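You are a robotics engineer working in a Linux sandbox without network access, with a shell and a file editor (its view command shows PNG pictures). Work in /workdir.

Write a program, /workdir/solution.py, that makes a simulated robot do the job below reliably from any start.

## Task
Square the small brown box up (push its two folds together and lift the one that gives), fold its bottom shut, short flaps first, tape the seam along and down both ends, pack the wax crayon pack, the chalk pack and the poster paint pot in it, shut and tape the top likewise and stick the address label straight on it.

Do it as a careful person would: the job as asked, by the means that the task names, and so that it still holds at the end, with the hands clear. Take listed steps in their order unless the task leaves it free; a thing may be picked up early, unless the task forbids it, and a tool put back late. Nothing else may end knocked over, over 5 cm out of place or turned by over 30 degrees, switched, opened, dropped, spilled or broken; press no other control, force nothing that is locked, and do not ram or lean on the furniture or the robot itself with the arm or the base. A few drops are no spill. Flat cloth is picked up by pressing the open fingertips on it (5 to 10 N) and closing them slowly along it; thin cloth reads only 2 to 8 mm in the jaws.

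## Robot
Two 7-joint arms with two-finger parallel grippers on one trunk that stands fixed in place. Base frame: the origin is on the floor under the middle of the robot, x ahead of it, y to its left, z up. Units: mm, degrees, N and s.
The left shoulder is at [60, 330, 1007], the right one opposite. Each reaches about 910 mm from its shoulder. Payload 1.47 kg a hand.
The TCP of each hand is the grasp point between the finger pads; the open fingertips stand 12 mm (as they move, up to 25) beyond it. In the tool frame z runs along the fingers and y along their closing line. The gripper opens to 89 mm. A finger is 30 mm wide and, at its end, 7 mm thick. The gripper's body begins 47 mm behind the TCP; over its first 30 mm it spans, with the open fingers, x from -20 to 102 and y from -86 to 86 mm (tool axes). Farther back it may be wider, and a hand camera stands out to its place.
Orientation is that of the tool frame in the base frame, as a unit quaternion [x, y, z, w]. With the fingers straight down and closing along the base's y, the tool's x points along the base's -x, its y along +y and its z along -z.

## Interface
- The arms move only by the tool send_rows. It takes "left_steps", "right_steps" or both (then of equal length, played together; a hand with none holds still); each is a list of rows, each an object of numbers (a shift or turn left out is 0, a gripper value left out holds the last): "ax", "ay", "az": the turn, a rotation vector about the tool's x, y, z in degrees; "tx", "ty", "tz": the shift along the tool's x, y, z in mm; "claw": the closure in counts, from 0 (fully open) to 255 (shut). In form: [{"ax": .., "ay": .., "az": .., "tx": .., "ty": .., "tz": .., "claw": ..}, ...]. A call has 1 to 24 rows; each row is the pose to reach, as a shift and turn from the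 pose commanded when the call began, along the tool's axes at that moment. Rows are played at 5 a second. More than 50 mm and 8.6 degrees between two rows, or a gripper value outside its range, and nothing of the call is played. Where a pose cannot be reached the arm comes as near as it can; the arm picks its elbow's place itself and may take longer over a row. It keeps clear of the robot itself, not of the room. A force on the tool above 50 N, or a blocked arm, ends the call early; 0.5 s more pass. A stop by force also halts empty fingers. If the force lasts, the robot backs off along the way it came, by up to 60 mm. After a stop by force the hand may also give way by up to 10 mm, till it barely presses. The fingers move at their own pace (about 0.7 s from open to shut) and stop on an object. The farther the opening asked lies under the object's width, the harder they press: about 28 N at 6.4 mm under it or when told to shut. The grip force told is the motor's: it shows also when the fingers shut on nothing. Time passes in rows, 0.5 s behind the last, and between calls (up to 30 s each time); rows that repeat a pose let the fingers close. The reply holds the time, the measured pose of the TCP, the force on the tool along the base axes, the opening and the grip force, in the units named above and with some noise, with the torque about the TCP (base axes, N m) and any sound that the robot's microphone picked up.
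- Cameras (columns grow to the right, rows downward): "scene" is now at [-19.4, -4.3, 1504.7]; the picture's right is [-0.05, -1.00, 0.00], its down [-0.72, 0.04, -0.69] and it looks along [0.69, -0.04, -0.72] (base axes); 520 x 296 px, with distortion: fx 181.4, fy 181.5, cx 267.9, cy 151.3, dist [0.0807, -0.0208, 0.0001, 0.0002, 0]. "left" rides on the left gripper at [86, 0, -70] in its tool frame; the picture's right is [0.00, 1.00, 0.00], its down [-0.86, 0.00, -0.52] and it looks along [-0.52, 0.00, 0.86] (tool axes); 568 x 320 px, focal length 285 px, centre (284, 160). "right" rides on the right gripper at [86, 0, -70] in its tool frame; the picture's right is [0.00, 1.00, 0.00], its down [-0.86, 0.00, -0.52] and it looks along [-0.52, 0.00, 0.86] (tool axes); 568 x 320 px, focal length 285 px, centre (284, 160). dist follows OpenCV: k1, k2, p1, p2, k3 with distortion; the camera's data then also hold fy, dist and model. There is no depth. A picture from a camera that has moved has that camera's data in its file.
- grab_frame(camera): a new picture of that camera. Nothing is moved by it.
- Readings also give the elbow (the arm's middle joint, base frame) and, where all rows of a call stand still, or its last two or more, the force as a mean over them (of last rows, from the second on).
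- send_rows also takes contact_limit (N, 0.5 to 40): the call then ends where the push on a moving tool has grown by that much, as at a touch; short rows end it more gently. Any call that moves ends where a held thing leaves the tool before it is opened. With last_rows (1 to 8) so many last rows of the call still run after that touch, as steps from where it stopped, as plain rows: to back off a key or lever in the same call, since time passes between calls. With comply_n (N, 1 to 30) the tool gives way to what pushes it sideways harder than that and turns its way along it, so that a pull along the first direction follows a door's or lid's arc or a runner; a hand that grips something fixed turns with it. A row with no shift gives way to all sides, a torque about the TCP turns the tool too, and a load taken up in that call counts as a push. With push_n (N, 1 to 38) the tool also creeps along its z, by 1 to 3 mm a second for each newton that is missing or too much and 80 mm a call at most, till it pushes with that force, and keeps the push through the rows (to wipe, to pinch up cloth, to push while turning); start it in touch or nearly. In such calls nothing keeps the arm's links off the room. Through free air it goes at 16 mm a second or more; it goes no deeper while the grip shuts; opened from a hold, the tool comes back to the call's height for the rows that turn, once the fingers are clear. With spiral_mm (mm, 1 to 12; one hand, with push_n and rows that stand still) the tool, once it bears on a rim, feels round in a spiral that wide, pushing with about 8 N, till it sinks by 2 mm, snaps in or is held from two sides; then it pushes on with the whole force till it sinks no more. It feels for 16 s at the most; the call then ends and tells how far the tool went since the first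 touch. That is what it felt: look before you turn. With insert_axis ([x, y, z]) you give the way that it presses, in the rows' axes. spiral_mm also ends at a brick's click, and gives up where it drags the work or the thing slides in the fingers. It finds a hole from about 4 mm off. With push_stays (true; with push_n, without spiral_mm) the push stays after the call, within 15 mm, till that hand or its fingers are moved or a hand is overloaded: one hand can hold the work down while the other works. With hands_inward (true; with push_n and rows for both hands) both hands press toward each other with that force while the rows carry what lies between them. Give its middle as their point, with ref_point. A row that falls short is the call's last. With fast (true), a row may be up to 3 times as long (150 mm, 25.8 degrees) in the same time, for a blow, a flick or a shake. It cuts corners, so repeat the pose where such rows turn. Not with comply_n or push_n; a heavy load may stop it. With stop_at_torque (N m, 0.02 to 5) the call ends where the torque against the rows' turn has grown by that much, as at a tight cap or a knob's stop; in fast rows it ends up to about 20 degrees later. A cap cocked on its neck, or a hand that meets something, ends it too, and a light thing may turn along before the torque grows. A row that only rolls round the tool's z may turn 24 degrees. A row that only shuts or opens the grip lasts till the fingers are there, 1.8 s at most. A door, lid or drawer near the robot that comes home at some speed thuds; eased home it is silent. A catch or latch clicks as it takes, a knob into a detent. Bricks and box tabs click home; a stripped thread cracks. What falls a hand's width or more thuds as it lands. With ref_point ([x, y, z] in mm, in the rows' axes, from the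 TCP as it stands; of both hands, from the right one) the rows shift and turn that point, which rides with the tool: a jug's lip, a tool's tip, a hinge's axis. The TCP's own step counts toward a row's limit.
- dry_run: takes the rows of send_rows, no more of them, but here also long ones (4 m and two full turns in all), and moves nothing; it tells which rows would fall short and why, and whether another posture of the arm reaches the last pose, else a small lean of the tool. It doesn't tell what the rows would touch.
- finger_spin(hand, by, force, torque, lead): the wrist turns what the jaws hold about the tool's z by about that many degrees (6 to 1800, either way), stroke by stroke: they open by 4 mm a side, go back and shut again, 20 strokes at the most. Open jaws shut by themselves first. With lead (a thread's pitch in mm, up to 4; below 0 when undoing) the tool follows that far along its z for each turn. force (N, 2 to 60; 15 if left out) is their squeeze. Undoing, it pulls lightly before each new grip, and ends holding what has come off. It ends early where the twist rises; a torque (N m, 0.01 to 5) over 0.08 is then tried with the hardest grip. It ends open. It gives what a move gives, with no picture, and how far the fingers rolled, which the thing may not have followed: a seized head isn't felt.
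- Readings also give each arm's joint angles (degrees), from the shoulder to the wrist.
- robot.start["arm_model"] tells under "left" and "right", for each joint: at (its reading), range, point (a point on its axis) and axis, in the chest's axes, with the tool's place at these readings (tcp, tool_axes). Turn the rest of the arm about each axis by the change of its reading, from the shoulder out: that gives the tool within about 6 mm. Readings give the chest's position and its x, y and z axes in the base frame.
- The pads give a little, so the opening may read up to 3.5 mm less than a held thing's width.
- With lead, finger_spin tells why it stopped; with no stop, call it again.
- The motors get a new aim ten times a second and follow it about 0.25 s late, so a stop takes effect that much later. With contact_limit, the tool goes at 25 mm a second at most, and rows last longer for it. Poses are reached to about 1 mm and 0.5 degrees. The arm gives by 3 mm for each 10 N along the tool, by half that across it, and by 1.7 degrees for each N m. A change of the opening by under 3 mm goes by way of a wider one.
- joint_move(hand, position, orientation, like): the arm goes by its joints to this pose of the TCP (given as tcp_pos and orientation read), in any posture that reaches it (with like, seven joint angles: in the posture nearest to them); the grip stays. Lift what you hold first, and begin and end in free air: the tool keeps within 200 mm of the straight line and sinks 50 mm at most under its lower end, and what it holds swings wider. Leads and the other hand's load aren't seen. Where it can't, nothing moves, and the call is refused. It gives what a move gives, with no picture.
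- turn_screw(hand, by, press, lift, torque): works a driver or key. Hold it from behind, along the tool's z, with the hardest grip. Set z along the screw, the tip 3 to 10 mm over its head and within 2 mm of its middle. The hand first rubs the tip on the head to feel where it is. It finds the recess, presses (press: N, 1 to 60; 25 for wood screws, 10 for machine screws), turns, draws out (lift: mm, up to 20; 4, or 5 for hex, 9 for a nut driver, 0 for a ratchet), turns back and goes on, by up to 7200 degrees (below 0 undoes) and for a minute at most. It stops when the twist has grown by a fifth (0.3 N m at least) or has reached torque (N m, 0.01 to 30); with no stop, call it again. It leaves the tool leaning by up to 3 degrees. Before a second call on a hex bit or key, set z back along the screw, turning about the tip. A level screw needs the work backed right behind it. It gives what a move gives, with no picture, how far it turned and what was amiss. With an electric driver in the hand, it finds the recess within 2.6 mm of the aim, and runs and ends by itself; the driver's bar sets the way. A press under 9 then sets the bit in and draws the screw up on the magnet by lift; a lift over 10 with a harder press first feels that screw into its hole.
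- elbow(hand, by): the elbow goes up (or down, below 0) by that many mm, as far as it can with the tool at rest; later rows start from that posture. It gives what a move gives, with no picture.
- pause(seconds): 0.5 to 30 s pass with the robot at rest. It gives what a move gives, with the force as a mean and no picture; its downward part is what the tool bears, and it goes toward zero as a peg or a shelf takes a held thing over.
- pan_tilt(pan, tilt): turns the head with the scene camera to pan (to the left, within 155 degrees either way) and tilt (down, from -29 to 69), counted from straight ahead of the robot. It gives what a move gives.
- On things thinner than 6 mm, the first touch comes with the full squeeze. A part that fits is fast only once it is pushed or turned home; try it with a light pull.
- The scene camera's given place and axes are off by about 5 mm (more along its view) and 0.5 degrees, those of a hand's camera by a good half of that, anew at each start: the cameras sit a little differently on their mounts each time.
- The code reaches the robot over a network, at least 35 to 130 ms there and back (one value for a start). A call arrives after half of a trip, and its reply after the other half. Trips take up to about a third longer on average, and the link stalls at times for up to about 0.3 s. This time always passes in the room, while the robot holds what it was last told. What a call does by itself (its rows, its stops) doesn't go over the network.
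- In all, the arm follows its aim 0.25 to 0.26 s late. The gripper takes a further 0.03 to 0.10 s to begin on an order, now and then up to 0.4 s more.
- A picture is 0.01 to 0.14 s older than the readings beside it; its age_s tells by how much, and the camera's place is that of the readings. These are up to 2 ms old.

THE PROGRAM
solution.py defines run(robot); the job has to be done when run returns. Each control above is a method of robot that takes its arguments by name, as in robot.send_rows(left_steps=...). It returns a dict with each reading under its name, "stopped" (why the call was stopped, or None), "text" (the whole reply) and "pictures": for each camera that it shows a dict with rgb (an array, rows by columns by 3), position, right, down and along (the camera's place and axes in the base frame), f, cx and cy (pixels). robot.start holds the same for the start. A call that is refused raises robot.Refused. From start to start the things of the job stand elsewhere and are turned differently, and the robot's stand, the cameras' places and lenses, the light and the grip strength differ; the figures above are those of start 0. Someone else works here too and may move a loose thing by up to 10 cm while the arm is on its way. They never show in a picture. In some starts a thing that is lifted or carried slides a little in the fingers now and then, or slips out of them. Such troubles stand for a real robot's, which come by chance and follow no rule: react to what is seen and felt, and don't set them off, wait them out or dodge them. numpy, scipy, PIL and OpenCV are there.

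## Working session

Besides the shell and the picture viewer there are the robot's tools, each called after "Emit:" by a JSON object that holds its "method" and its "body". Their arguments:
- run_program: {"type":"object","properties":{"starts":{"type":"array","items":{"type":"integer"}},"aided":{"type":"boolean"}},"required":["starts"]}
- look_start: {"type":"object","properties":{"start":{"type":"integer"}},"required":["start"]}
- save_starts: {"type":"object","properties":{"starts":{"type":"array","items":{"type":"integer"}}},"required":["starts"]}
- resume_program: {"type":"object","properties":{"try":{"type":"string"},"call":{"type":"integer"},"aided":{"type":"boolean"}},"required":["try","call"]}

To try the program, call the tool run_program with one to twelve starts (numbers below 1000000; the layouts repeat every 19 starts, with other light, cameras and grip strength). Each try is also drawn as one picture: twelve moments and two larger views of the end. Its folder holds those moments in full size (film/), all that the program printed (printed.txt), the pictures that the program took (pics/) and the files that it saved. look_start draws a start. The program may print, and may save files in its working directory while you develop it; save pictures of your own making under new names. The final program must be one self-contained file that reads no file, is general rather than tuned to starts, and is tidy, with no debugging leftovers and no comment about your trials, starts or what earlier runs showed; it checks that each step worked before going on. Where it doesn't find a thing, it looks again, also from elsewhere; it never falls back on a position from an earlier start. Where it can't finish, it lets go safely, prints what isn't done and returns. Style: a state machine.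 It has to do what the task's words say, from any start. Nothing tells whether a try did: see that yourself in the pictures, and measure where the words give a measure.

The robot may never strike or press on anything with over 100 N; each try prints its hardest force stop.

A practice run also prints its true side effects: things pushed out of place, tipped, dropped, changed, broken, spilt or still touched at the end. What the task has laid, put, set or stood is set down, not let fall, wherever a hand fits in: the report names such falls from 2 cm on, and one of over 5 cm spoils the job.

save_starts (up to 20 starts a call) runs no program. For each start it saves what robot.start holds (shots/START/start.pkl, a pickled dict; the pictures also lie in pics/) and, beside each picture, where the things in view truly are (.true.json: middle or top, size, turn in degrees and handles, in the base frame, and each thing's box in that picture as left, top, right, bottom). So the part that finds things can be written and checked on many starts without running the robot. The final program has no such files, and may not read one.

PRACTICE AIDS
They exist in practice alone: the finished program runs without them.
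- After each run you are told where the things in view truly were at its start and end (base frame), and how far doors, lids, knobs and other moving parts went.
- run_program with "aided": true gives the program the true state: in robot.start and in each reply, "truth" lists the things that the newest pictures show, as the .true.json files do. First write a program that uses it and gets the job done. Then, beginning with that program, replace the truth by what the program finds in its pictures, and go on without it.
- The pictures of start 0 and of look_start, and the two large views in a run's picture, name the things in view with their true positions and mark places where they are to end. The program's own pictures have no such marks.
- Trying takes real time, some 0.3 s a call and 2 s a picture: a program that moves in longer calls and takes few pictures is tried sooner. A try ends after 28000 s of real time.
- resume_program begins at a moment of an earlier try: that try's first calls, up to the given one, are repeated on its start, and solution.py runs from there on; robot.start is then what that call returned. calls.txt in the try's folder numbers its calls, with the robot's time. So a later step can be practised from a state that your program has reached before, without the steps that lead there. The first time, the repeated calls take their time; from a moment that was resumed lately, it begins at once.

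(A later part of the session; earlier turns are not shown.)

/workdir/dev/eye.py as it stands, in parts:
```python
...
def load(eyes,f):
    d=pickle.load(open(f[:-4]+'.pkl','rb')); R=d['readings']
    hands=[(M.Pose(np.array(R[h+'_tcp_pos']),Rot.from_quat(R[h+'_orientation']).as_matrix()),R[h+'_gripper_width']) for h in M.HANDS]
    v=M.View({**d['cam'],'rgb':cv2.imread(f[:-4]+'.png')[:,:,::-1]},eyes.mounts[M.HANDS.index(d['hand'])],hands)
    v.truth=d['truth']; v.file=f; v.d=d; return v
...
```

Emit:
{"method": "run_program", "body": {"starts": [334,335,336,337,338,339,340,341,342,343]}}

```text
start 334: the program ran to its end; ended at 1146 s after 557 calls; force stops 0; side effects: none; picture: runs/092_start334/film.png
truly, at the start (base frame, mm): wax crayon pack middle [596.0, -10.0, 741.0], turned -16.0 degrees; small brown box inside top [585.0, -286.0, 810.0], turned -90.0 degrees; chalk pack middle [814.0, 188.0, 748.0], turned 86.0 degrees; poster paint pot middle [598.0, 110.0, 758.0], turned 116.0 degrees; address label middle [784.0, 43.0, 805.0], turned -103.0 degrees; small brown box front bottom flap middle [541.0, -286.0, 734.0], turned to 0.0 degrees (shut 90.0, open 0.0); small brown box left bottom flap middle [545.0, -251.0, 740.0], turned to 0.0 degrees (shut 90.0, open 0.0); small brown box back bottom flap middle [541.0, -436.0, 743.0], turned to 0.0 degrees (shut 90.0, open 0.0); small brown box left wall middle [630.0, -251.0, 740.0], turned to 2.0 degrees (shut 90.0, open 0.0); small brown box back wall middle [630.0, -436.0, 743.0], turned to 178.0 degrees (shut 90.0, open 0.0); small brown box left top flap middle [715.0, -251.0, 740.0], turned to 0.0 degrees (shut 90.0, open 0.0); small brown box front top flap middle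 [719.0, -286.0, 734.0], turned to 0.0 degrees (shut 90.0, open 0.0)
truly, at the end (base frame, mm): small brown box middle [670.0, -186.0, 784.0], turned -35.0 degrees; address label middle [653.0, -218.0, 837.0], turned -124.0 degrees; label feeder middle [783.0, 44.0, 767.0], turned -103.0 degrees; small brown box back top flap middle [601.0, -278.0, 835.0], turned to 89.9 degrees (shut 90.0, open 0.0); small brown box back wall middle [580.0, -310.0, 784.0], turned to 88.9 degrees (shut 90.0, open 0.0); small brown box left top flap middle [564.0, -206.0, 831.0], turned to 89.9 degrees (shut 90.0, open 0.0); small brown box front top flap middle [648.0, -217.0, 835.0], turned to 90.3 degrees (shut 90.0, open 0.0); small brown box left wall middle [533.0, -184.0, 784.0], turned to 91.1 degrees (shut 90.0, open 0.0); small yellow t-shirt middle [731.0, 510.0, 737.0]; red tape gun middle [711.0, -621.0, 759.0], turned 6.0 degrees
truly, parts that move: small brown box front bottom flap turns from 90 (shut) to 0 (open) degrees: 0 at the start, -0.1 to 90.3 on the way, 90 at the end; small brown box left bottom flap turns from 90 (shut) to 0 (open) degrees: 0 at the start, 0 to 99.8 on the way, 89.7 at the end; small brown box back bottom flap turns from 90 (shut) to 0 (open) degrees: 0 at the start, -2 to 90.3 on the way, 90 at the end; small brown box left wall turns from 90 (shut) to 0 (open) degrees: 2 at the start, 2 to 132.4 on the way, 91.1 at the end; small brown box back wall turns from 90 (shut) to 0 (open) degrees: 178 at the start, 47.6 to 178 on the way, 88.9 at the end; small brown box left top flap turns from 90 (shut) to 0 (open) degrees: 0 at the start, 0 to 98.6 on the way, 89.9 at the end; small brown box front top flap turns from 90 (shut) to 0 (open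) degrees: 0 at the start, -25.2 to 90.3 on the way, 90.3 at the end; small brown box back top flap turns from 90 (shut) to 0 (open) degrees: 0 at the start, -24.6 to 90.3 on the way, 89.9 at the end
fetch: the chalk pack is no longer where it was

start 335: the program ran to its end; ended at 1047 s after 492 calls; force stops 0; side effects: none; picture: runs/092_start335/film.png
truly, at the start (base frame, mm): small brown box middle [660.0, -141.0, 734.0], turned -93.0 degrees; wax crayon pack middle [598.0, 72.0, 741.0], turned -107.0 degrees; small brown box inside top [616.0, -139.0, 810.0], turned -93.0 degrees; chalk pack middle [630.0, 157.0, 748.0], turned -91.0 degrees; poster paint pot middle [747.0, 219.0, 758.0], turned 57.0 degrees; address label middle [774.0, 92.0, 805.0], turned -84.0 degrees; small brown box back bottom flap middle [564.0, -286.0, 743.0], turned to 0.0 degrees (shut 90.0, open 0.0); small brown box front bottom flap middle [571.0, -137.0, 734.0], turned to 0.0 degrees (shut 90.0, open 0.0); small brown box left bottom flap middle [577.0, -102.0, 740.0], turned to 0.0 degrees (shut 90.0, open 0.0); small brown box back wall middle [652.0, -291.0, 743.0], turned to 178.0 degrees (shut 90.0, open 0.0); small brown box left wall middle [662.0, -106.0, 740.0], turned to 2.0 degrees (shut 90.0, open 0.0); label feeder middle [775.0, 93.0, 767.0], turned -84.0 degrees; small brown box back top flap middle [741.0, -296.0, 743.0], turned to 0.0 degrees (shut 90.0, open 0.0); small brown box front top flap middle [749.0, -146.0, 734.0], turned to 0.0 degrees (shut 90.0, open 0.0); small brown box left top flap middle [747.0, -111.0, 740.0], turned to 0.0 degrees (shut 90.0, open 0.0)
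truly, at the end (base frame, mm): small brown box middle [662.0, -114.0, 784.0], turned -34.0 degrees; address label middle [645.0, -147.0, 837.0], turned -124.0 degrees; label feeder middle [772.0, 93.0, 767.0], turned -83.0 degrees; small brown box left top flap middle [556.0, -137.0, 831.0], turned to 89.9 degrees (shut 90.0, open 0.0); small brown box front top flap middle [641.0, -146.0, 835.0], turned to 90.3 degrees (shut 90.0, open 0.0); small brown box left wall middle [525.0, -115.0, 784.0], turned to 91.3 degrees (shut 90.0, open 0.0); small brown box back top flap middle [595.0, -208.0, 835.0], turned to 89.9 degrees (shut 90.0, open 0.0); small brown box back wall middle [574.0, -240.0, 784.0], turned to 88.7 degrees (shut 90.0, open 0.0); red tape gun middle [695.0, -471.0, 759.0], turned 12.0 degrees
truly, parts that move: small brown box back bottom flap turns from 90 (shut) to 0 (open) degrees: 0 at the start, -2 to 90.3 on the way, 90 at the end; small brown box front bottom flap turns from 90 (shut) to 0 (open) degrees: 0 at the start, 0 to 90.3 on the way, 90 at the end; small brown box left bottom flap turns from 90 (shut) to 0 (open) degrees: 0 at the start, 0 to 96.6 on the way, 89.7 at the end; small brown box back wall turns from 90 (shut) to 0 (open) degrees: 178 at the start, 47 to 178 on the way, 88.7 at the end; small brown box left wall turns from 90 (shut) to 0 (open) degrees: 2 at the start, 2 to 133 on the way, 91.3 at the end; small brown box back top flap turns from 90 (shut) to 0 (open) degrees: 0 at the start, -23.4 to 90.3 on the way, 89.9 at the end; small brown box front top flap turns from 90 (shut) to 0 (open) degrees: 0 at the start, -27.7 to 90.3 on the way, 90.3 at the end; small brown box left top flap turns from 90 (shut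) to 0 (open) degrees: 0 at the start, 0 to 97.1 on the way, 89.9 at the end

start 336: the program ran to its end; ended at 1148 s after 533 calls; force stops 0; side effects: none; picture: runs/092_start336/film.png
truly, at the start (base frame, mm): wax crayon pack middle [671.0, -2.0, 741.0], turned 104.0 degrees; small brown box inside top [615.0, -203.0, 810.0], turned -88.0 degrees; chalk pack middle [711.0, 86.0, 748.0], turned -102.0 degrees; poster paint pot middle [874.0, 241.0, 758.0], turned -100.0 degrees; address label middle [845.0, 47.0, 805.0], turned -102.0 degrees; small brown box back bottom flap middle [577.0, -355.0, 743.0], turned to 0.0 degrees (shut 90.0, open 0.0); small brown box front bottom flap middle [571.0, -205.0, 734.0], turned to 0.0 degrees (shut 90.0, open 0.0); small brown box left bottom flap middle [574.0, -170.0, 740.0], turned to 0.0 degrees (shut 90.0, open 0.0); small brown box back wall middle [666.0, -351.0, 743.0], turned to 178.0 degrees (shut 90.0, open 0.0); small brown box left wall middle [659.0, -167.0, 740.0], turned to 2.0 degrees (shut 90.0, open 0.0); small brown box back top flap middle [755.0, -348.0, 743.0], turned to 0.0 degrees (shut 90.0, open 0.0); small brown box front top flap middle [749.0, -198.0, 734.0], turned to 0.0 degrees (shut 90.0, open 0.0); small brown box left top flap middle [743.0, -163.0, 740.0], turned to 0.0 degrees (shut 90.0, open 0.0); red tape gun middle [731.0, -536.0, 759.0], turned 9.0 degrees; small yellow t-shirt middle [781.0, 560.0, 737.0]
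truly, at the end (base frame, mm): small brown box middle [698.0, -163.0, 784.0], turned -33.0 degrees; address label middle [678.0, -197.0, 837.0], turned -124.0 degrees; label feeder middle [843.0, 47.0, 767.0], turned -101.0 degrees; small brown box back top flap middle [630.0, -257.0, 835.0], turned to 89.9 degrees (shut 90.0, open 0.0); small brown box back wall middle [609.0, -289.0, 784.0], turned to 88.1 degrees (shut 90.0, open 0.0); small brown box left top flap middle [591.0, -187.0, 831.0], turned to 89.9 degrees (shut 90.0, open 0.0); small brown box left wall middle [560.0, -164.0, 784.0], turned to 91.9 degrees (shut 90.0, open 0.0); small brown box front top flap middle [677.0, -195.0, 835.0], turned to 90.3 degrees (shut 90.0, open 0.0); red tape gun middle [732.0, -537.0, 759.0], turned 9.0 degrees
truly, parts that move: small brown box back bottom flap turns from 90 (shut) to 0 (open) degrees: 0 at the start, -2 to 90.3 on the way, 90 at the end; small brown box front bottom flap turns from 90 (shut) to 0 (open) degrees: 0 at the start, 0 to 90.3 on the way, 90 at the end; small brown box left bottom flap turns from 90 (shut) to 0 (open) degrees: 0 at the start, 0 to 100.4 on the way, 89.7 at the end; small brown box back wall turns from 90 (shut) to 0 (open) degrees: 178 at the start, 47.9 to 178 on the way, 88.1 at the end; small brown box left wall turns from 90 (shut) to 0 (open) degrees: 2 at the start, 2 to 132.1 on the way, 91.9 at the end; small brown box back top flap turns from 90 (shut) to 0 (open) degrees: 0 at the start, -22.4 to 90.3 on the way, 89.9 at the end; small brown box front top flap turns from 90 (shut) to 0 (open) degrees: 0 at the start, -27.9 to 90.3 on the way, 90.3 at the end; small brown box left top flap turns from 90 (shut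) to 0 (open) degrees: 0 at the start, 0 to 97.9 on the way, 89.9 at the end

start 337: the program ran to its end; ended at 1178 s after 548 calls; force stops 0; side effects: none; picture: runs/092_start337/film.png
truly, at the start (base frame, mm): small brown box middle [608.0, -261.0, 734.0], turned -81.0 degrees; wax crayon pack middle [569.0, -52.0, 741.0], turned 108.0 degrees; small brown box inside top [564.0, -268.0, 810.0], turned -81.0 degrees; chalk pack middle [553.0, 38.0, 748.0], turned 103.0 degrees; poster paint pot middle [732.0, 137.0, 758.0], turned 39.0 degrees; address label middle [711.0, -1.0, 805.0], turned -94.0 degrees; small brown box back bottom flap middle [545.0, -423.0, 743.0], turned to 0.0 degrees (shut 90.0, open 0.0); small brown box front bottom flap middle [520.0, -275.0, 734.0], turned to 0.0 degrees (shut 90.0, open 0.0); small brown box left bottom flap middle [518.0, -240.0, 740.0], turned to 0.0 degrees (shut 90.0, open 0.0); small brown box back wall middle [632.0, -409.0, 743.0], turned to 178.0 degrees (shut 90.0, open 0.0); small brown box left wall middle [602.0, -226.0, 740.0], turned to 2.0 degrees (shut 90.0, open 0.0); small brown box back top flap middle [720.0, -394.0, 743.0], turned to 0.0 degrees (shut 90.0, open 0.0); small brown box front top flap middle [696.0, -246.0, 734.0], turned to 0.0 degrees (shut 90.0, open 0.0); small brown box left top flap middle [686.0, -212.0, 740.0], turned to 0.0 degrees (shut 90.0, open 0.0); red tape gun middle [692.0, -607.0, 759.0], turned 1.0 degrees
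truly, at the end (base frame, mm): small brown box middle [667.0, -182.0, 784.0], turned -34.0 degrees; address label middle [648.0, -213.0, 837.0], turned -124.0 degrees; label feeder middle [709.0, 0.0, 767.0], turned -94.0 degrees; small brown box back top flap middle [600.0, -276.0, 835.0], turned to 89.9 degrees (shut 90.0, open 0.0); small brown box back wall middle [579.0, -308.0, 784.0], turned to 88.8 degrees (shut 90.0, open 0.0); small brown box left top flap middle [561.0, -205.0, 831.0], turned to 90.0 degrees (shut 90.0, open 0.0); small brown box front top flap middle [646.0, -213.0, 835.0], turned to 90.3 degrees (shut 90.0, open 0.0); small brown box left wall middle [530.0, -183.0, 784.0], turned to 91.2 degrees (shut 90.0, open 0.0); red tape gun middle [694.0, -608.0, 759.0], turned 0.0 degrees; small yellow t-shirt middle [731.0, 510.0, 737.0]
truly, parts that move: small brown box back bottom flap turns from 90 (shut) to 0 (open) degrees: 0 at the start, -2 to 90.3 on the way, 90 at the end; small brown box front bottom flap turns from 90 (shut) to 0 (open) degrees: 0 at the start, -0.1 to 90.3 on the way, 90 at the end; small brown box left bottom flap turns from 90 (shut) to 0 (open) degrees: 0 at the start, 0 to 99.5 on the way, 89.7 at the end; small brown box back wall turns from 90 (shut) to 0 (open) degrees: 178 at the start, 47.7 to 178 on the way, 88.8 at the end; small brown box left wall turns from 90 (shut) to 0 (open) degrees: 2 at the start, 2 to 132.3 on the way, 91.2 at the end; small brown box back top flap turns from 90 (shut) to 0 (open) degrees: 0 at the start, -25 to 90.3 on the way, 89.9 at the end; small brown box front top flap turns from 90 (shut) to 0 (open) degrees: 0 at the start, -25.9 to 90.3 on the way, 90.3 at the end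; small brown box left top flap turns from 90 (shut) to 0 (open) degrees: 0 at the start, 0 to 98.6 on the way, 90 at the end

start 338: the program ran to its end; ended at 1178 s after 567 calls; force stops 0; side effects: none; picture: runs/092_start338/film.png
truly, at the start (base frame, mm): small brown box middle [661.0, -113.0, 734.0], turned -86.0 degrees; wax crayon pack middle [584.0, 279.0, 741.0], turned -85.0 degrees; small brown box inside top [616.0, -116.0, 810.0], turned -86.0 degrees; chalk pack middle [609.0, 133.0, 748.0], turned 157.0 degrees; poster paint pot middle [708.0, 299.0, 758.0], turned -108.0 degrees; address label middle [796.0, 143.0, 805.0], turned -79.0 degrees; small brown box front bottom flap middle [572.0, -119.0, 734.0], turned to 0.0 degrees (shut 90.0, open 0.0); small brown box back bottom flap middle [582.0, -268.0, 743.0], turned to 0.0 degrees (shut 90.0, open 0.0); small brown box left bottom flap middle [574.0, -83.0, 740.0], turned to 0.0 degrees (shut 90.0, open 0.0); label feeder middle [797.0, 143.0, 767.0], turned -79.0 degrees; small brown box back wall middle [670.0, -263.0, 743.0], turned to 178.0 degrees (shut 90.0, open 0.0); small brown box left wall middle [659.0, -78.0, 740.0], turned to 2.0 degrees (shut 90.0, open 0.0); small brown box left top flap middle [743.0, -73.0, 740.0], turned to 0.0 degrees (shut 90.0, open 0.0); small brown box front top flap middle [750.0, -107.0, 734.0], turned to 0.0 degrees (shut 90.0, open 0.0); small brown box back top flap middle [759.0, -257.0, 743.0], turned to 0.0 degrees (shut 90.0, open 0.0)
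truly, at the end (base frame, mm): small brown box middle [662.0, -122.0, 784.0], turned -35.0 degrees; address label middle [648.0, -156.0, 837.0], turned -125.0 degrees; label feeder middle [796.0, 143.0, 767.0], turned -79.0 degrees; small brown box left top flap middle [558.0, -143.0, 831.0], turned to 89.9 degrees (shut 90.0, open 0.0); small brown box front top flap middle [641.0, -153.0, 835.0], turned to 90.3 degrees (shut 90.0, open 0.0); small brown box left wall middle [526.0, -121.0, 784.0], turned to 90.2 degrees (shut 90.0, open 0.0); small brown box back top flap middle [596.0, -216.0, 835.0], turned to 89.9 degrees (shut 90.0, open 0.0); small brown box back wall middle [575.0, -248.0, 784.0], turned to 89.8 degrees (shut 90.0, open 0.0); red tape gun middle [738.0, -447.0, 759.0], turned 14.0 degrees
truly, parts that move: small brown box front bottom flap turns from 90 (shut) to 0 (open) degrees: 0 at the start, -1.5 to 90.3 on the way, 90 at the end; small brown box back bottom flap turns from 90 (shut) to 0 (open) degrees: 0 at the start, -1.7 to 90.3 on the way, 90 at the end; small brown box left bottom flap turns from 90 (shut) to 0 (open) degrees: 0 at the start, 0 to 97.1 on the way, 89.7 at the end; small brown box back wall turns from 90 (shut) to 0 (open) degrees: 178 at the start, 47.6 to 178 on the way, 89.8 at the end; small brown box left wall turns from 90 (shut) to 0 (open) degrees: 2 at the start, 2 to 132.4 on the way, 90.2 at the end; small brown box left top flap turns from 90 (shut) to 0 (open) degrees: 0 at the start, 0 to 98.1 on the way, 89.9 at the end; small brown box front top flap turns from 90 (shut) to 0 (open) degrees: 0 at the start, -27 to 90.3 on the way, 90.3 at the end; small brown box back top flap turns from 90 (shut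) to 0 (open) degrees: 0 at the start, -23.7 to 90.3 on the way, 89.9 at the end
set_down: the left hand lost its load

start 339: the program ran to its end; ended at 1107 s after 503 calls; force stops 0; side effects: none; picture: runs/092_start339/film.png
truly, at the start (base frame, mm): small brown box middle [673.0, -185.0, 734.0], turned -90.0 degrees; wax crayon pack middle [598.0, 2.0, 741.0], turned -87.0 degrees; small brown box inside top [628.0, -185.0, 810.0], turned -90.0 degrees; chalk pack middle [593.0, 90.0, 748.0], turned -94.0 degrees; poster paint pot middle [687.0, 173.0, 758.0], turned -54.0 degrees; address label middle [803.0, 40.0, 805.0], turned -90.0 degrees; small brown box back bottom flap middle [584.0, -335.0, 743.0], turned to 0.0 degrees (shut 90.0, open 0.0); small brown box front bottom flap middle [584.0, -185.0, 734.0], turned to 0.0 degrees (shut 90.0, open 0.0); small brown box left bottom flap middle [588.0, -150.0, 740.0], turned to 0.0 degrees (shut 90.0, open 0.0); small brown box back wall middle [673.0, -335.0, 743.0], turned to 178.0 degrees (shut 90.0, open 0.0); small brown box left wall middle [673.0, -150.0, 740.0], turned to 2.0 degrees (shut 90.0, open 0.0)
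truly, at the end (base frame, mm): small brown box middle [671.0, -159.0, 784.0], turned -35.0 degrees; address label middle [650.0, -192.0, 837.0], turned -124.0 degrees; label feeder middle [804.0, 40.0, 767.0], turned -90.0 degrees; small brown box back top flap middle [600.0, -251.0, 835.0], turned to 89.9 degrees (shut 90.0, open 0.0); small brown box back wall middle [578.0, -282.0, 784.0], turned to 88.1 degrees (shut 90.0, open 0.0); small brown box left top flap middle [564.0, -179.0, 831.0], turned to 90.0 degrees (shut 90.0, open 0.0); small brown box front top flap middle [649.0, -190.0, 835.0], turned to 90.3 degrees (shut 90.0, open 0.0); small brown box left wall middle [533.0, -156.0, 784.0], turned to 91.9 degrees (shut 90.0, open 0.0); red tape gun middle [706.0, -551.0, 759.0], turned 10.0 degrees; small brown box right wall middle [716.0, -285.0, 784.0], turned to 91.9 degrees (shut 90.0, open 0.0)
truly, parts that move: small brown box back bottom flap turns from 90 (shut) to 0 (open) degrees: 0 at the start, -2 to 90.3 on the way, 90 at the end; small brown box front bottom flap turns from 90 (shut) to 0 (open) degrees: 0 at the start, -1.1 to 90.3 on the way, 90 at the end; small brown box left bottom flap turns from 90 (shut) to 0 (open) degrees: 0 at the start, 0 to 98.4 on the way, 89.7 at the end; small brown box back wall turns from 90 (shut) to 0 (open) degrees: 178 at the start, 47.3 to 178 on the way, 88.1 at the end; small brown box left wall turns from 90 (shut) to 0 (open) degrees: 2 at the start, 2 to 132.7 on the way, 91.9 at the end; small brown box back top flap turns from 90 (shut) to 0 (open) degrees: 0 at the start, -25.9 to 90.3 on the way, 89.9 at the end; small brown box front top flap turns from 90 (shut) to 0 (open) degrees: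 0 at the start, -26.5 to 90.3 on the way, 90.3 at the end; small brown box left top flap turns from 90 (shut) to 0 (open) degrees: 0 at the start, 0 to 98.9 on the way, 90 at the end

start 340: the program ran to its end; ended at 1114 s after 525 calls; force stops 0; side effects: none; picture: runs/092_start340/film.png
truly, at the start (base frame, mm): small brown box middle [617.0, -324.0, 734.0], turned -89.0 degrees; wax crayon pack middle [626.0, -103.0, 741.0], turned -88.0 degrees; small brown box inside top [572.0, -325.0, 810.0], turned -89.0 degrees; chalk pack middle [595.0, -4.0, 748.0], turned 179.0 degrees; poster paint pot middle [692.0, 190.0, 758.0], turned -85.0 degrees; address label middle [842.0, -54.0, 805.0], turned -101.0 degrees; small brown box left bottom flap middle [531.0, -291.0, 740.0], turned to 0.0 degrees (shut 90.0, open 0.0); small brown box front bottom flap middle [528.0, -326.0, 734.0], turned to 0.0 degrees (shut 90.0, open 0.0); small brown box back bottom flap middle [531.0, -476.0, 743.0], turned to 0.0 degrees (shut 90.0, open 0.0); small brown box left wall middle [616.0, -289.0, 740.0], turned to 2.0 degrees (shut 90.0, open 0.0); small brown box back wall middle [620.0, -474.0, 743.0], turned to 178.0 degrees (shut 90.0, open 0.0); small brown box left top flap middle [701.0, -287.0, 740.0], turned to 0.0 degrees (shut 90.0, open 0.0); small brown box front top flap middle [705.0, -322.0, 734.0], turned to 0.0 degrees (shut 90.0, open 0.0)
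truly, at the end (base frame, mm): small brown box middle [670.0, -215.0, 784.0], turned -34.0 degrees; address label middle [651.0, -248.0, 837.0], turned -124.0 degrees; small brown box back top flap middle [602.0, -309.0, 835.0], turned to 89.9 degrees (shut 90.0, open 0.0); small brown box back wall middle [580.0, -340.0, 784.0], turned to 88.6 degrees (shut 90.0, open 0.0); small brown box left top flap middle [564.0, -237.0, 831.0], turned to 89.9 degrees (shut 90.0, open 0.0); small brown box front top flap middle [648.0, -247.0, 835.0], turned to 90.3 degrees (shut 90.0, open 0.0); label feeder middle [843.0, -54.0, 767.0], turned -101.0 degrees; small brown box left wall middle [533.0, -215.0, 784.0], turned to 91.4 degrees (shut 90.0, open 0.0); small yellow t-shirt middle [731.0, 460.0, 737.0]; small brown box right wall middle [717.0, -341.0, 784.0], turned to 91.4 degrees (shut 90.0, open 0.0); red tape gun middle [697.0, -667.0, 759.0], turned 10.0 degrees
truly, parts that move: small brown box left bottom flap turns from 90 (shut) to 0 (open) degrees: 0 at the start, 0 to 97.4 on the way, 89.7 at the end; small brown box front bottom flap turns from 90 (shut) to 0 (open) degrees: 0 at the start, -1.5 to 90.3 on the way, 90 at the end; small brown box back bottom flap turns from 90 (shut) to 0 (open) degrees: 0 at the start, -2 to 90.3 on the way, 90 at the end; small brown box left wall turns from 90 (shut) to 0 (open) degrees: 2 at the start, 2 to 133.2 on the way, 91.4 at the end; small brown box back wall turns from 90 (shut) to 0 (open) degrees: 178 at the start, 46.8 to 178 on the way, 88.6 at the end; small brown box left top flap turns from 90 (shut) to 0 (open) degrees: 0 at the start, 0 to 97.7 on the way, 89.9 at the end; small brown box front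 top flap turns from 90 (shut) to 0 (open) degrees: 0 at the start, -26.4 to 90.3 on the way, 90.3 at the end; small brown box back top flap turns from 90 (shut) to 0 (open) degrees: 0 at the start, -22.8 to 90.3 on the way, 89.9 at the end
drag: the wax crayon pack is no longer where it was

start 341: the program ran to its end; ended at 1141 s after 536 calls; force stops 0; side effects: none; picture: runs/092_start341/film.png
truly, at the start (base frame, mm): small brown box middle [656.0, -223.0, 734.0], turned -94.0 degrees; wax crayon pack middle [641.0, 18.0, 741.0], turned 108.0 degrees; small brown box inside top [611.0, -220.0, 810.0], turned -94.0 degrees; chalk pack middle [621.0, 142.0, 748.0], turned 13.0 degrees; poster paint pot middle [755.0, 158.0, 758.0], turned 174.0 degrees; address label middle [819.0, 34.0, 805.0], turned -110.0 degrees; small brown box front bottom flap middle [567.0, -217.0, 734.0], turned to 0.0 degrees (shut 90.0, open 0.0); small brown box left bottom flap middle [573.0, -182.0, 740.0], turned to 0.0 degrees (shut 90.0, open 0.0); small brown box back bottom flap middle [556.0, -366.0, 743.0], turned to 0.0 degrees (shut 90.0, open 0.0); small brown box left wall middle [658.0, -188.0, 740.0], turned to 2.0 degrees (shut 90.0, open 0.0); small brown box back wall middle [645.0, -372.0, 743.0], turned to 178.0 degrees (shut 90.0, open 0.0); small brown box left top flap middle [743.0, -194.0, 740.0], turned to 0.0 degrees (shut 90.0, open 0.0); small brown box front top flap middle [744.0, -229.0, 734.0], turned to 0.0 degrees (shut 90.0, open 0.0); small brown box back top flap middle [734.0, -379.0, 743.0], turned to 0.0 degrees (shut 90.0, open 0.0)
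truly, at the end (base frame, mm): small brown box middle [662.0, -160.0, 784.0], turned -35.0 degrees; address label middle [649.0, -196.0, 837.0], turned -125.0 degrees; label feeder middle [820.0, 33.0, 767.0], turned -110.0 degrees; small brown box back top flap middle [594.0, -253.0, 835.0], turned to 89.9 degrees (shut 90.0, open 0.0); small brown box back wall middle [572.0, -284.0, 784.0], turned to 88.9 degrees (shut 90.0, open 0.0); small brown box left top flap middle [556.0, -180.0, 831.0], turned to 90.0 degrees (shut 90.0, open 0.0); small brown box front top flap middle [640.0, -191.0, 835.0], turned to 90.3 degrees (shut 90.0, open 0.0); small brown box left wall middle [525.0, -158.0, 784.0], turned to 91.1 degrees (shut 90.0, open 0.0); red tape gun middle [697.0, -578.0, 759.0], turned 10.0 degrees; small brown box right wall middle [708.0, -287.0, 784.0], turned to 91.1 degrees (shut 90.0, open 0.0)
truly, parts that move: small brown box front bottom flap turns from 90 (shut) to 0 (open) degrees: 0 at the start, 0 to 90.3 on the way, 90 at the end; small brown box left bottom flap turns from 90 (shut) to 0 (open) degrees: 0 at the start, 0 to 99 on the way, 89.7 at the end; small brown box back bottom flap turns from 90 (shut) to 0 (open) degrees: 0 at the start, -1.9 to 90.3 on the way, 90 at the end; small brown box left wall turns from 90 (shut) to 0 (open) degrees: 2 at the start, 2 to 132.5 on the way, 91.1 at the end; small brown box back wall turns from 90 (shut) to 0 (open) degrees: 178 at the start, 47.5 to 178 on the way, 88.9 at the end; small brown box left top flap turns from 90 (shut) to 0 (open) degrees: 0 at the start, 0 to 95.6 on the way, 90 at the end; small brown box front top flap turns from 90 (shut) to 0 (open) degrees: 0 at the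 start, -27.9 to 90.3 on the way, 90.3 at the end; small brown box back top flap turns from 90 (shut) to 0 (open) degrees: 0 at the start, -27.3 to 90.3 on the way, 89.9 at the end

start 342: the program ran to its end; ended at 1123 s after 529 calls; force stops 0; side effects: none; picture: runs/092_start342/film.png
truly, at the start (base frame, mm): small brown box middle [693.0, -188.0, 734.0], turned -94.0 degrees; wax crayon pack middle [578.0, 16.0, 741.0], turned -89.0 degrees; small brown box inside top [649.0, -185.0, 810.0], turned -94.0 degrees; chalk pack middle [627.0, 155.0, 748.0], turned 70.0 degrees; poster paint pot middle [742.0, 216.0, 758.0], turned -159.0 degrees; address label middle [848.0, 35.0, 805.0], turned -92.0 degrees; small brown box back bottom flap middle [593.0, -331.0, 743.0], turned to 0.0 degrees (shut 90.0, open 0.0); small brown box back wall middle [682.0, -338.0, 743.0], turned to 178.0 degrees (shut 90.0, open 0.0); small brown box front bottom flap middle [605.0, -181.0, 734.0], turned to 0.0 degrees (shut 90.0, open 0.0); small brown box left bottom flap middle [611.0, -147.0, 740.0], turned to 0.0 degrees (shut 90.0, open 0.0); small brown box back top flap middle [770.0, -345.0, 743.0], turned to 0.0 degrees (shut 90.0, open 0.0); small brown box left wall middle [696.0, -153.0, 740.0], turned to 2.0 degrees (shut 90.0, open 0.0); small brown box front top flap middle [782.0, -195.0, 734.0], turned to 0.0 degrees (shut 90.0, open 0.0); red tape gun middle [708.0, -544.0, 759.0], turned 6.0 degrees; small brown box left top flap middle [781.0, -160.0, 740.0], turned to 0.0 degrees (shut 90.0, open 0.0)
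truly, at the end (base frame, mm): small brown box middle [668.0, -158.0, 784.0], turned -34.0 degrees; address label middle [649.0, -193.0, 837.0], turned -124.0 degrees; label feeder middle [849.0, 35.0, 767.0], turned -92.0 degrees; small brown box back top flap middle [602.0, -252.0, 835.0], turned to 89.9 degrees (shut 90.0, open 0.0); small brown box back wall middle [580.0, -284.0, 784.0], turned to 89.5 degrees (shut 90.0, open 0.0); small brown box left top flap middle [563.0, -180.0, 831.0], turned to 90.0 degrees (shut 90.0, open 0.0); small brown box front top flap middle [647.0, -189.0, 835.0], turned to 90.3 degrees (shut 90.0, open 0.0); small brown box left wall middle [532.0, -158.0, 784.0], turned to 90.5 degrees (shut 90.0, open 0.0); red tape gun middle [709.0, -542.0, 759.0], turned 6.0 degrees; small brown box right wall middle [717.0, -284.0, 784.0], turned to 90.5 degrees (shut 90.0, open 0.0)
truly, parts that move: small brown box back bottom flap turns from 90 (shut) to 0 (open) degrees: 0 at the start, -2 to 90.3 on the way, 90 at the end; small brown box back wall turns from 90 (shut) to 0 (open) degrees: 178 at the start, 47.9 to 178 on the way, 89.5 at the end; small brown box front bottom flap turns from 90 (shut) to 0 (open) degrees: 0 at the start, 0 to 90.3 on the way, 90 at the end; small brown box left bottom flap turns from 90 (shut) to 0 (open) degrees: 0 at the start, 0 to 99 on the way, 89.7 at the end; small brown box back top flap turns from 90 (shut) to 0 (open) degrees: 0 at the start, -25.6 to 90.3 on the way, 89.9 at the end; small brown box left wall turns from 90 (shut) to 0 (open) degrees: 2 at the start, 2 to 132.2 on the way, 90.5 at the end; small brown box front top flap turns from 90 (shut) to 0 (open) degrees: 0 at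 the start, -27.6 to 90.3 on the way, 90.3 at the end; small brown box left top flap turns from 90 (shut) to 0 (open) degrees: 0 at the start, 0 to 100.1 on the way, 90 at the end
take_gun: the gun slid in the fingers

start 343: the program ran to its end; ended at 1028 s after 477 calls; force stops 0; side effects: none; picture: runs/092_start343/film.png
truly, at the start (base frame, mm): small brown box middle [656.0, -293.0, 734.0], turned -93.0 degrees; wax crayon pack middle [592.0, -68.0, 741.0], turned 75.0 degrees; small brown box inside top [612.0, -290.0, 810.0], turned -93.0 degrees; chalk pack middle [578.0, 50.0, 748.0], turned -8.0 degrees; poster paint pot middle [554.0, 138.0, 758.0], turned -7.0 degrees; address label middle [806.0, -21.0, 805.0], turned -72.0 degrees; small brown box left bottom flap middle [574.0, -253.0, 740.0], turned to 0.0 degrees (shut 90.0, open 0.0); small brown box front bottom flap middle [568.0, -288.0, 734.0], turned to 0.0 degrees (shut 90.0, open 0.0); small brown box back bottom flap middle [560.0, -438.0, 743.0], turned to 0.0 degrees (shut 90.0, open 0.0); small brown box left wall middle [658.0, -258.0, 740.0], turned to 2.0 degrees (shut 90.0, open 0.0)
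truly, at the end (base frame, mm): small brown box middle [667.0, -184.0, 784.0], turned -34.0 degrees; address label middle [649.0, -219.0, 837.0], turned -124.0 degrees; small brown box back top flap middle [600.0, -278.0, 835.0], turned to 89.9 degrees (shut 90.0, open 0.0); small brown box back wall middle [579.0, -310.0, 784.0], turned to 89.0 degrees (shut 90.0, open 0.0); label feeder middle [807.0, -21.0, 767.0], turned -72.0 degrees; small brown box right top flap middle [684.0, -287.0, 831.0], turned to 89.9 degrees (shut 90.0, open 0.0); small brown box left top flap middle [561.0, -206.0, 831.0], turned to 89.9 degrees (shut 90.0, open 0.0); small brown box front top flap middle [645.0, -216.0, 835.0], turned to 90.3 degrees (shut 90.0, open 0.0); small yellow t-shirt middle [731.0, 460.0, 737.0]; small brown box right wall middle [715.0, -309.0, 784.0], turned to 91.0 degrees (shut 90.0, open 0.0); small brown box left wall middle [530.0, -185.0, 784.0], turned to 91.0 degrees (shut 90.0, open 0.0); red tape gun middle [704.0, -669.0, 759.0], turned 11.0 degrees
truly, parts that move: small brown box left bottom flap turns from 90 (shut) to 0 (open) degrees: 0 at the start, 0 to 97 on the way, 89.7 at the end; small brown box front bottom flap turns from 90 (shut) to 0 (open) degrees: 0 at the start, 0 to 90.3 on the way, 90 at the end; small brown box back bottom flap turns from 90 (shut) to 0 (open) degrees: 0 at the start, -1.9 to 90.3 on the way, 90 at the end; small brown box left wall turns from 90 (shut) to 0 (open) degrees: 2 at the start, 2 to 132.8 on the way, 91 at the end; small brown box back wall turns from 90 (shut) to 0 (open) degrees: 178 at the start, 47.2 to 178 on the way, 89 at the end; small brown box back top flap turns from 90 (shut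) to 0 (open) degrees: 0 at the start, -24.1 to 90.3 on the way, 89.9 at the end; small brown box front top flap turns from 90 (shut) to 0 (open) degrees: 0 at the start, -27.5 to 90.3 on the way, 90.3 at the end; small brown box left top flap turns from 90 (shut) to 0 (open) degrees: 0 at the start, 0 to 99.2 on the way, 89.9 at the end
```

```bash
cd /workdir && dev/py dev/verify.py /tmp/m092a.png runs/092_start334 runs/092_start335 runs/092_start336 runs/092_start337 runs/092_start338 && dev/py dev/verify.py /tmp/m092b.png runs/092_start339 runs/092_start340 runs/092_start341 runs/092_start342 runs/092_start343; cat dev/verify.py; ls runs/092_start338; head -5 runs/092_start338/calls.txt; grep -il "thud" runs/09[12]_*/*.txt
```

```text
import sys,glob,json,cv2,numpy as np
# usage: verify.py out run...
rows=[]
for run in sys.argv[2:]:
    fs=sorted(f for f in glob.glob(f'{run}/pics/*.png') if 'scene' not in f)
    cs=[json.load(open(f[:-4]+'.json')) for f in fs]
    far=[i for i,(f,c) in enumerate(zip(fs,cs)) if 'right' in f and abs(c['position'][2]-968)<80 and c['along'][2]>-.7 and 'left' in fs[i-1] and 'right' in fs[i-2] and 'left' in fs[i-3]]
    far+=[i for i,(f,c) in enumerate(zip(fs,cs)) if i not in far and 'right' in f and abs(c['position'][2]-1042)<8 and c['along'][2]>-.7 and 'left' in fs[i-1]]
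    far=sorted(far)
    ins=[i for i,(f,c) in enumerate(zip(fs,cs)) if 'right' in f and abs(c['position'][2]-1152)<6 and c['along'][2]<-.95]
    pick=[far[0]-1,far[0],ins[-1],far[-1]-1,far[-1],len(fs)-1]
    ims=[]
    for k,i in enumerate(pick):
        im=cv2.imread(fs[i]); im=np.clip(im*(105/im.mean()),0,255).astype(np.uint8)
        im=im[20:290,139:429] if k!=2 else im[65:255,182:386]
        im=cv2.resize(im,(258,240),interpolation=cv2.INTER_AREA)
        cv2.putText(im,run.split('start')[-1]+' '+fs[i].split('/')[-1][:-4],(4,14),0,.45,(0,255,255)); ims.append(im)
    rows.append(np.hstack(ims))
cv2.imwrite(sys.argv[1],np.vstack(rows))
calls.txt
film
film.png
pics
printed.txt
solution.py
1 3.1 s joint_move
2 7.1 s joint_move
3 9.8 s send_rows
4 9.9 s grab_frame
5 9.9 s grab_frame
```

View /tmp/m092a.png

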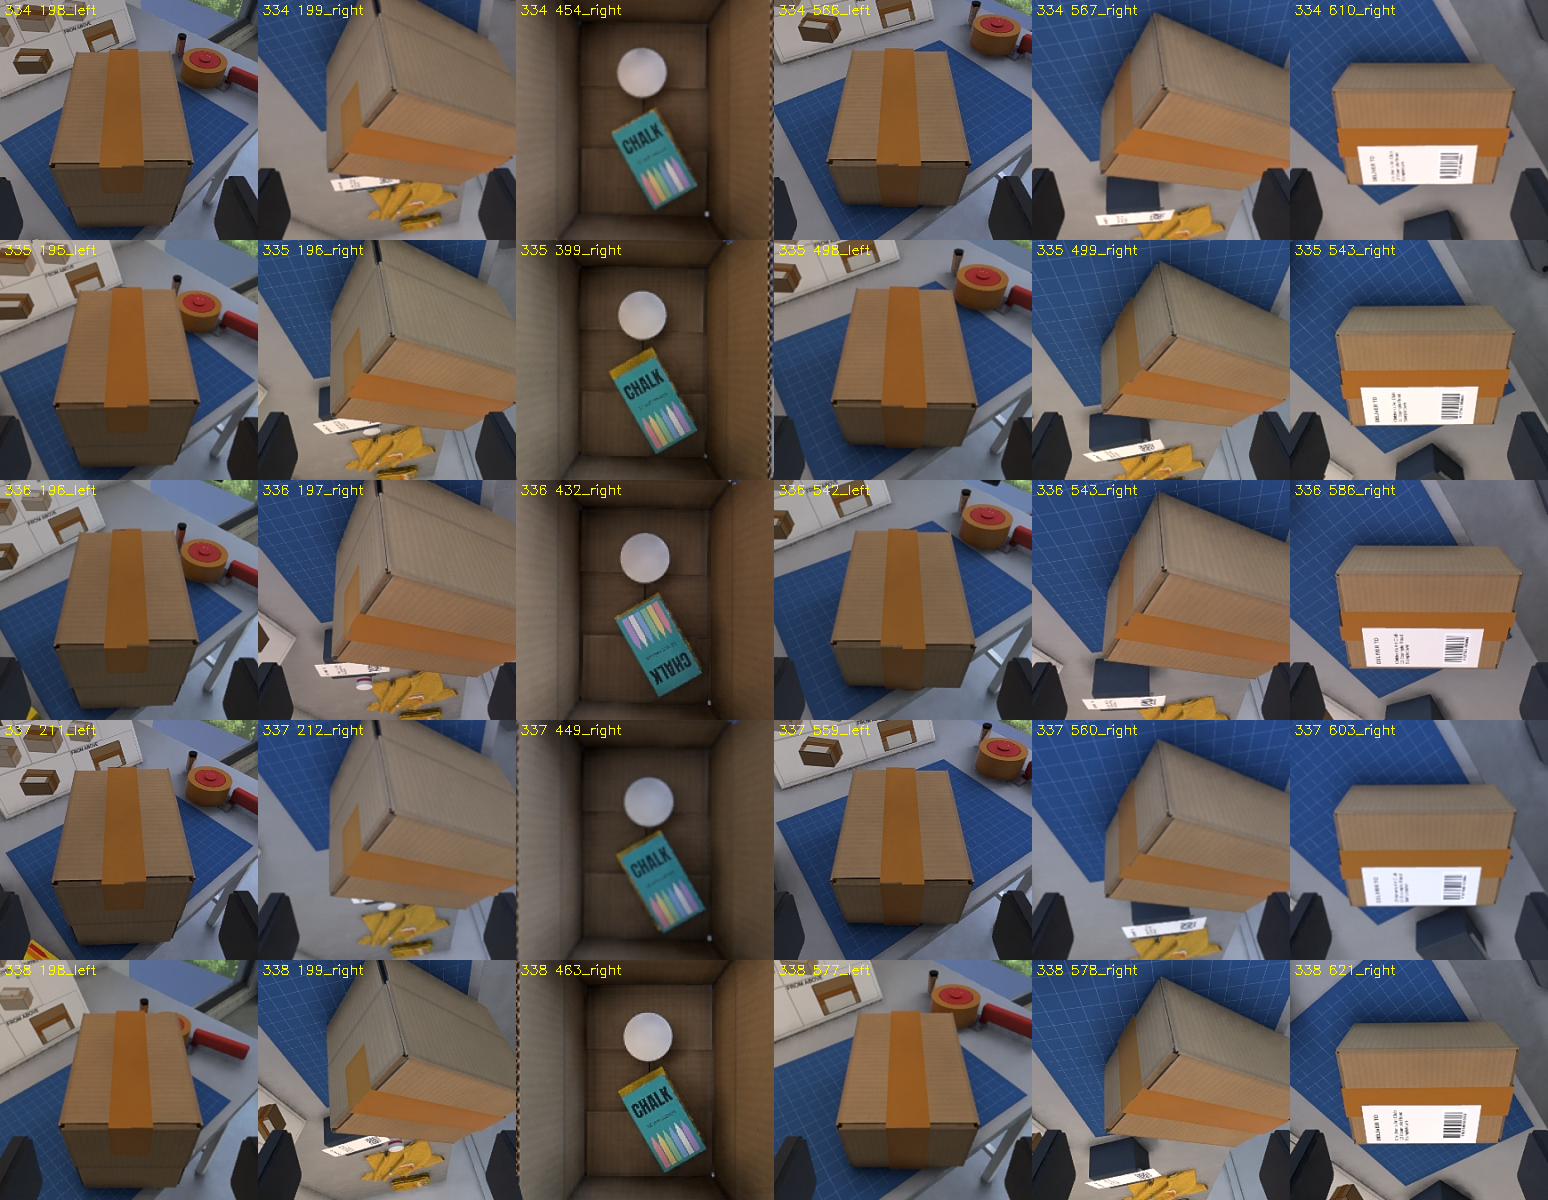

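View /tmp/m092b.png

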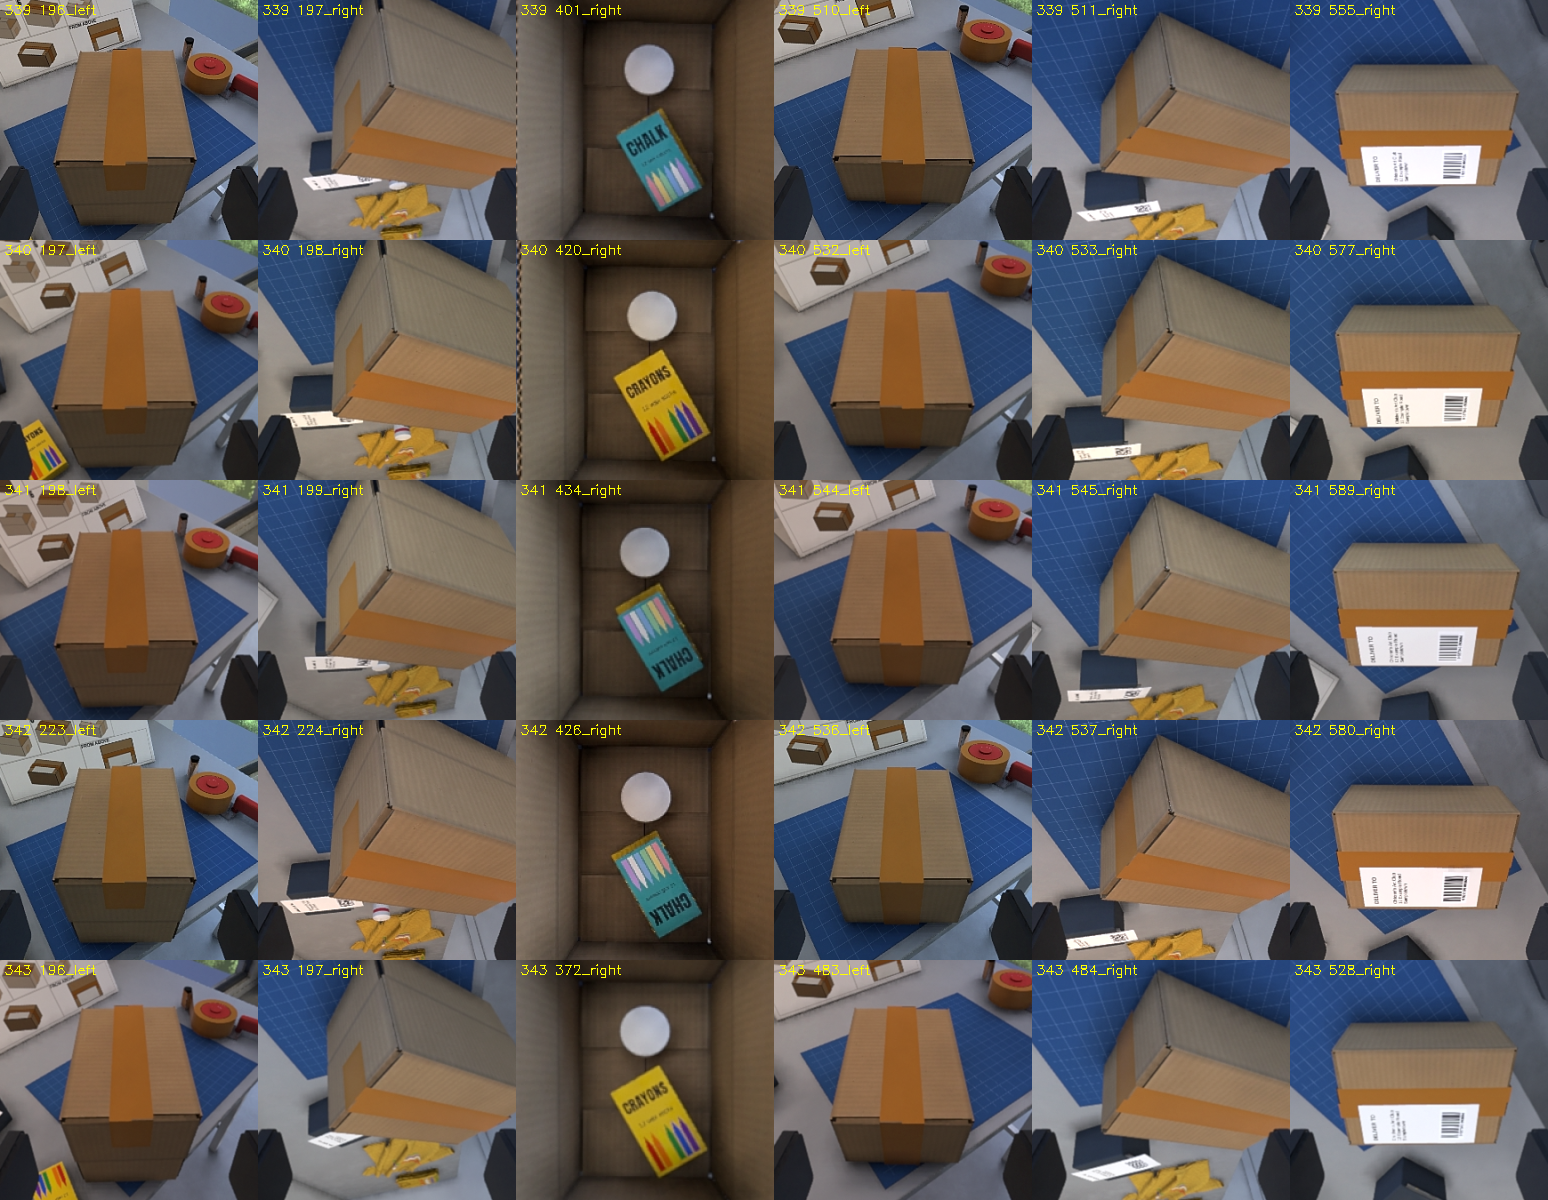

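```bash
cd /workdir && cat > dev/inside.py <<'EOF'
import sys,glob,json,cv2,numpy as np
cells=[]
for run in sys.argv[2:]:
    fs=sorted(f for f in glob.glob(f'{run}/pics/*_right.png'))
    cs=[json.load(open(f[:-4]+'.json')) for f in fs]
    ins=[f for f,c in zip(fs,cs) if abs(c['position'][2]-1152)<6 and c['along'][2]<-.95 and int(f.split('/')[-1][:3])>200]
    ims=[]
    for f in ins[-4:]:
        im=cv2.imread(f); im=np.clip(im*(115/im.mean()),0,255).astype(np.uint8)[80:245,224:350]
        im=cv2.resize(im,(96,126),interpolation=cv2.INTER_AREA)
        cv2.putText(im,run.split('start')[-1]+' '+f.split('/')[-1][:3],(2,11),0,.38,(0,255,255)); ims.append(im)
    ims+=[np.zeros((126,96,3),np.uint8)]*(4-len(ims))
    cells.append(np.hstack(ims))
cv2.imwrite(sys.argv[1],np.vstack([np.hstack(cells[i:i+4]) for i in range(0,len(cells),4)]))
EOF
dev/py dev/inside.py /tmp/inside.png runs/091_* runs/092_*; cmp solution.py runs/092_start343/solution.py && cmp solution.py runs/091_start324/solution.py && echo same
```

```text
same
```

View /tmp/inside.png

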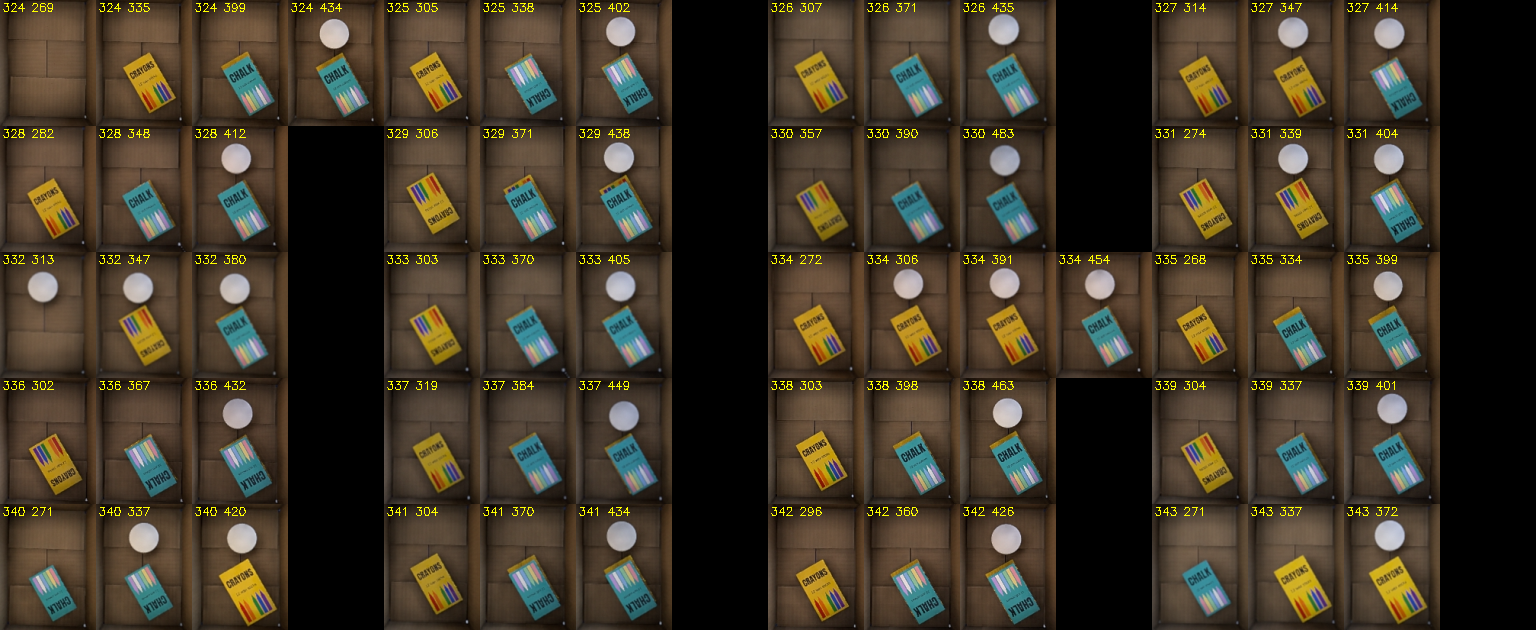

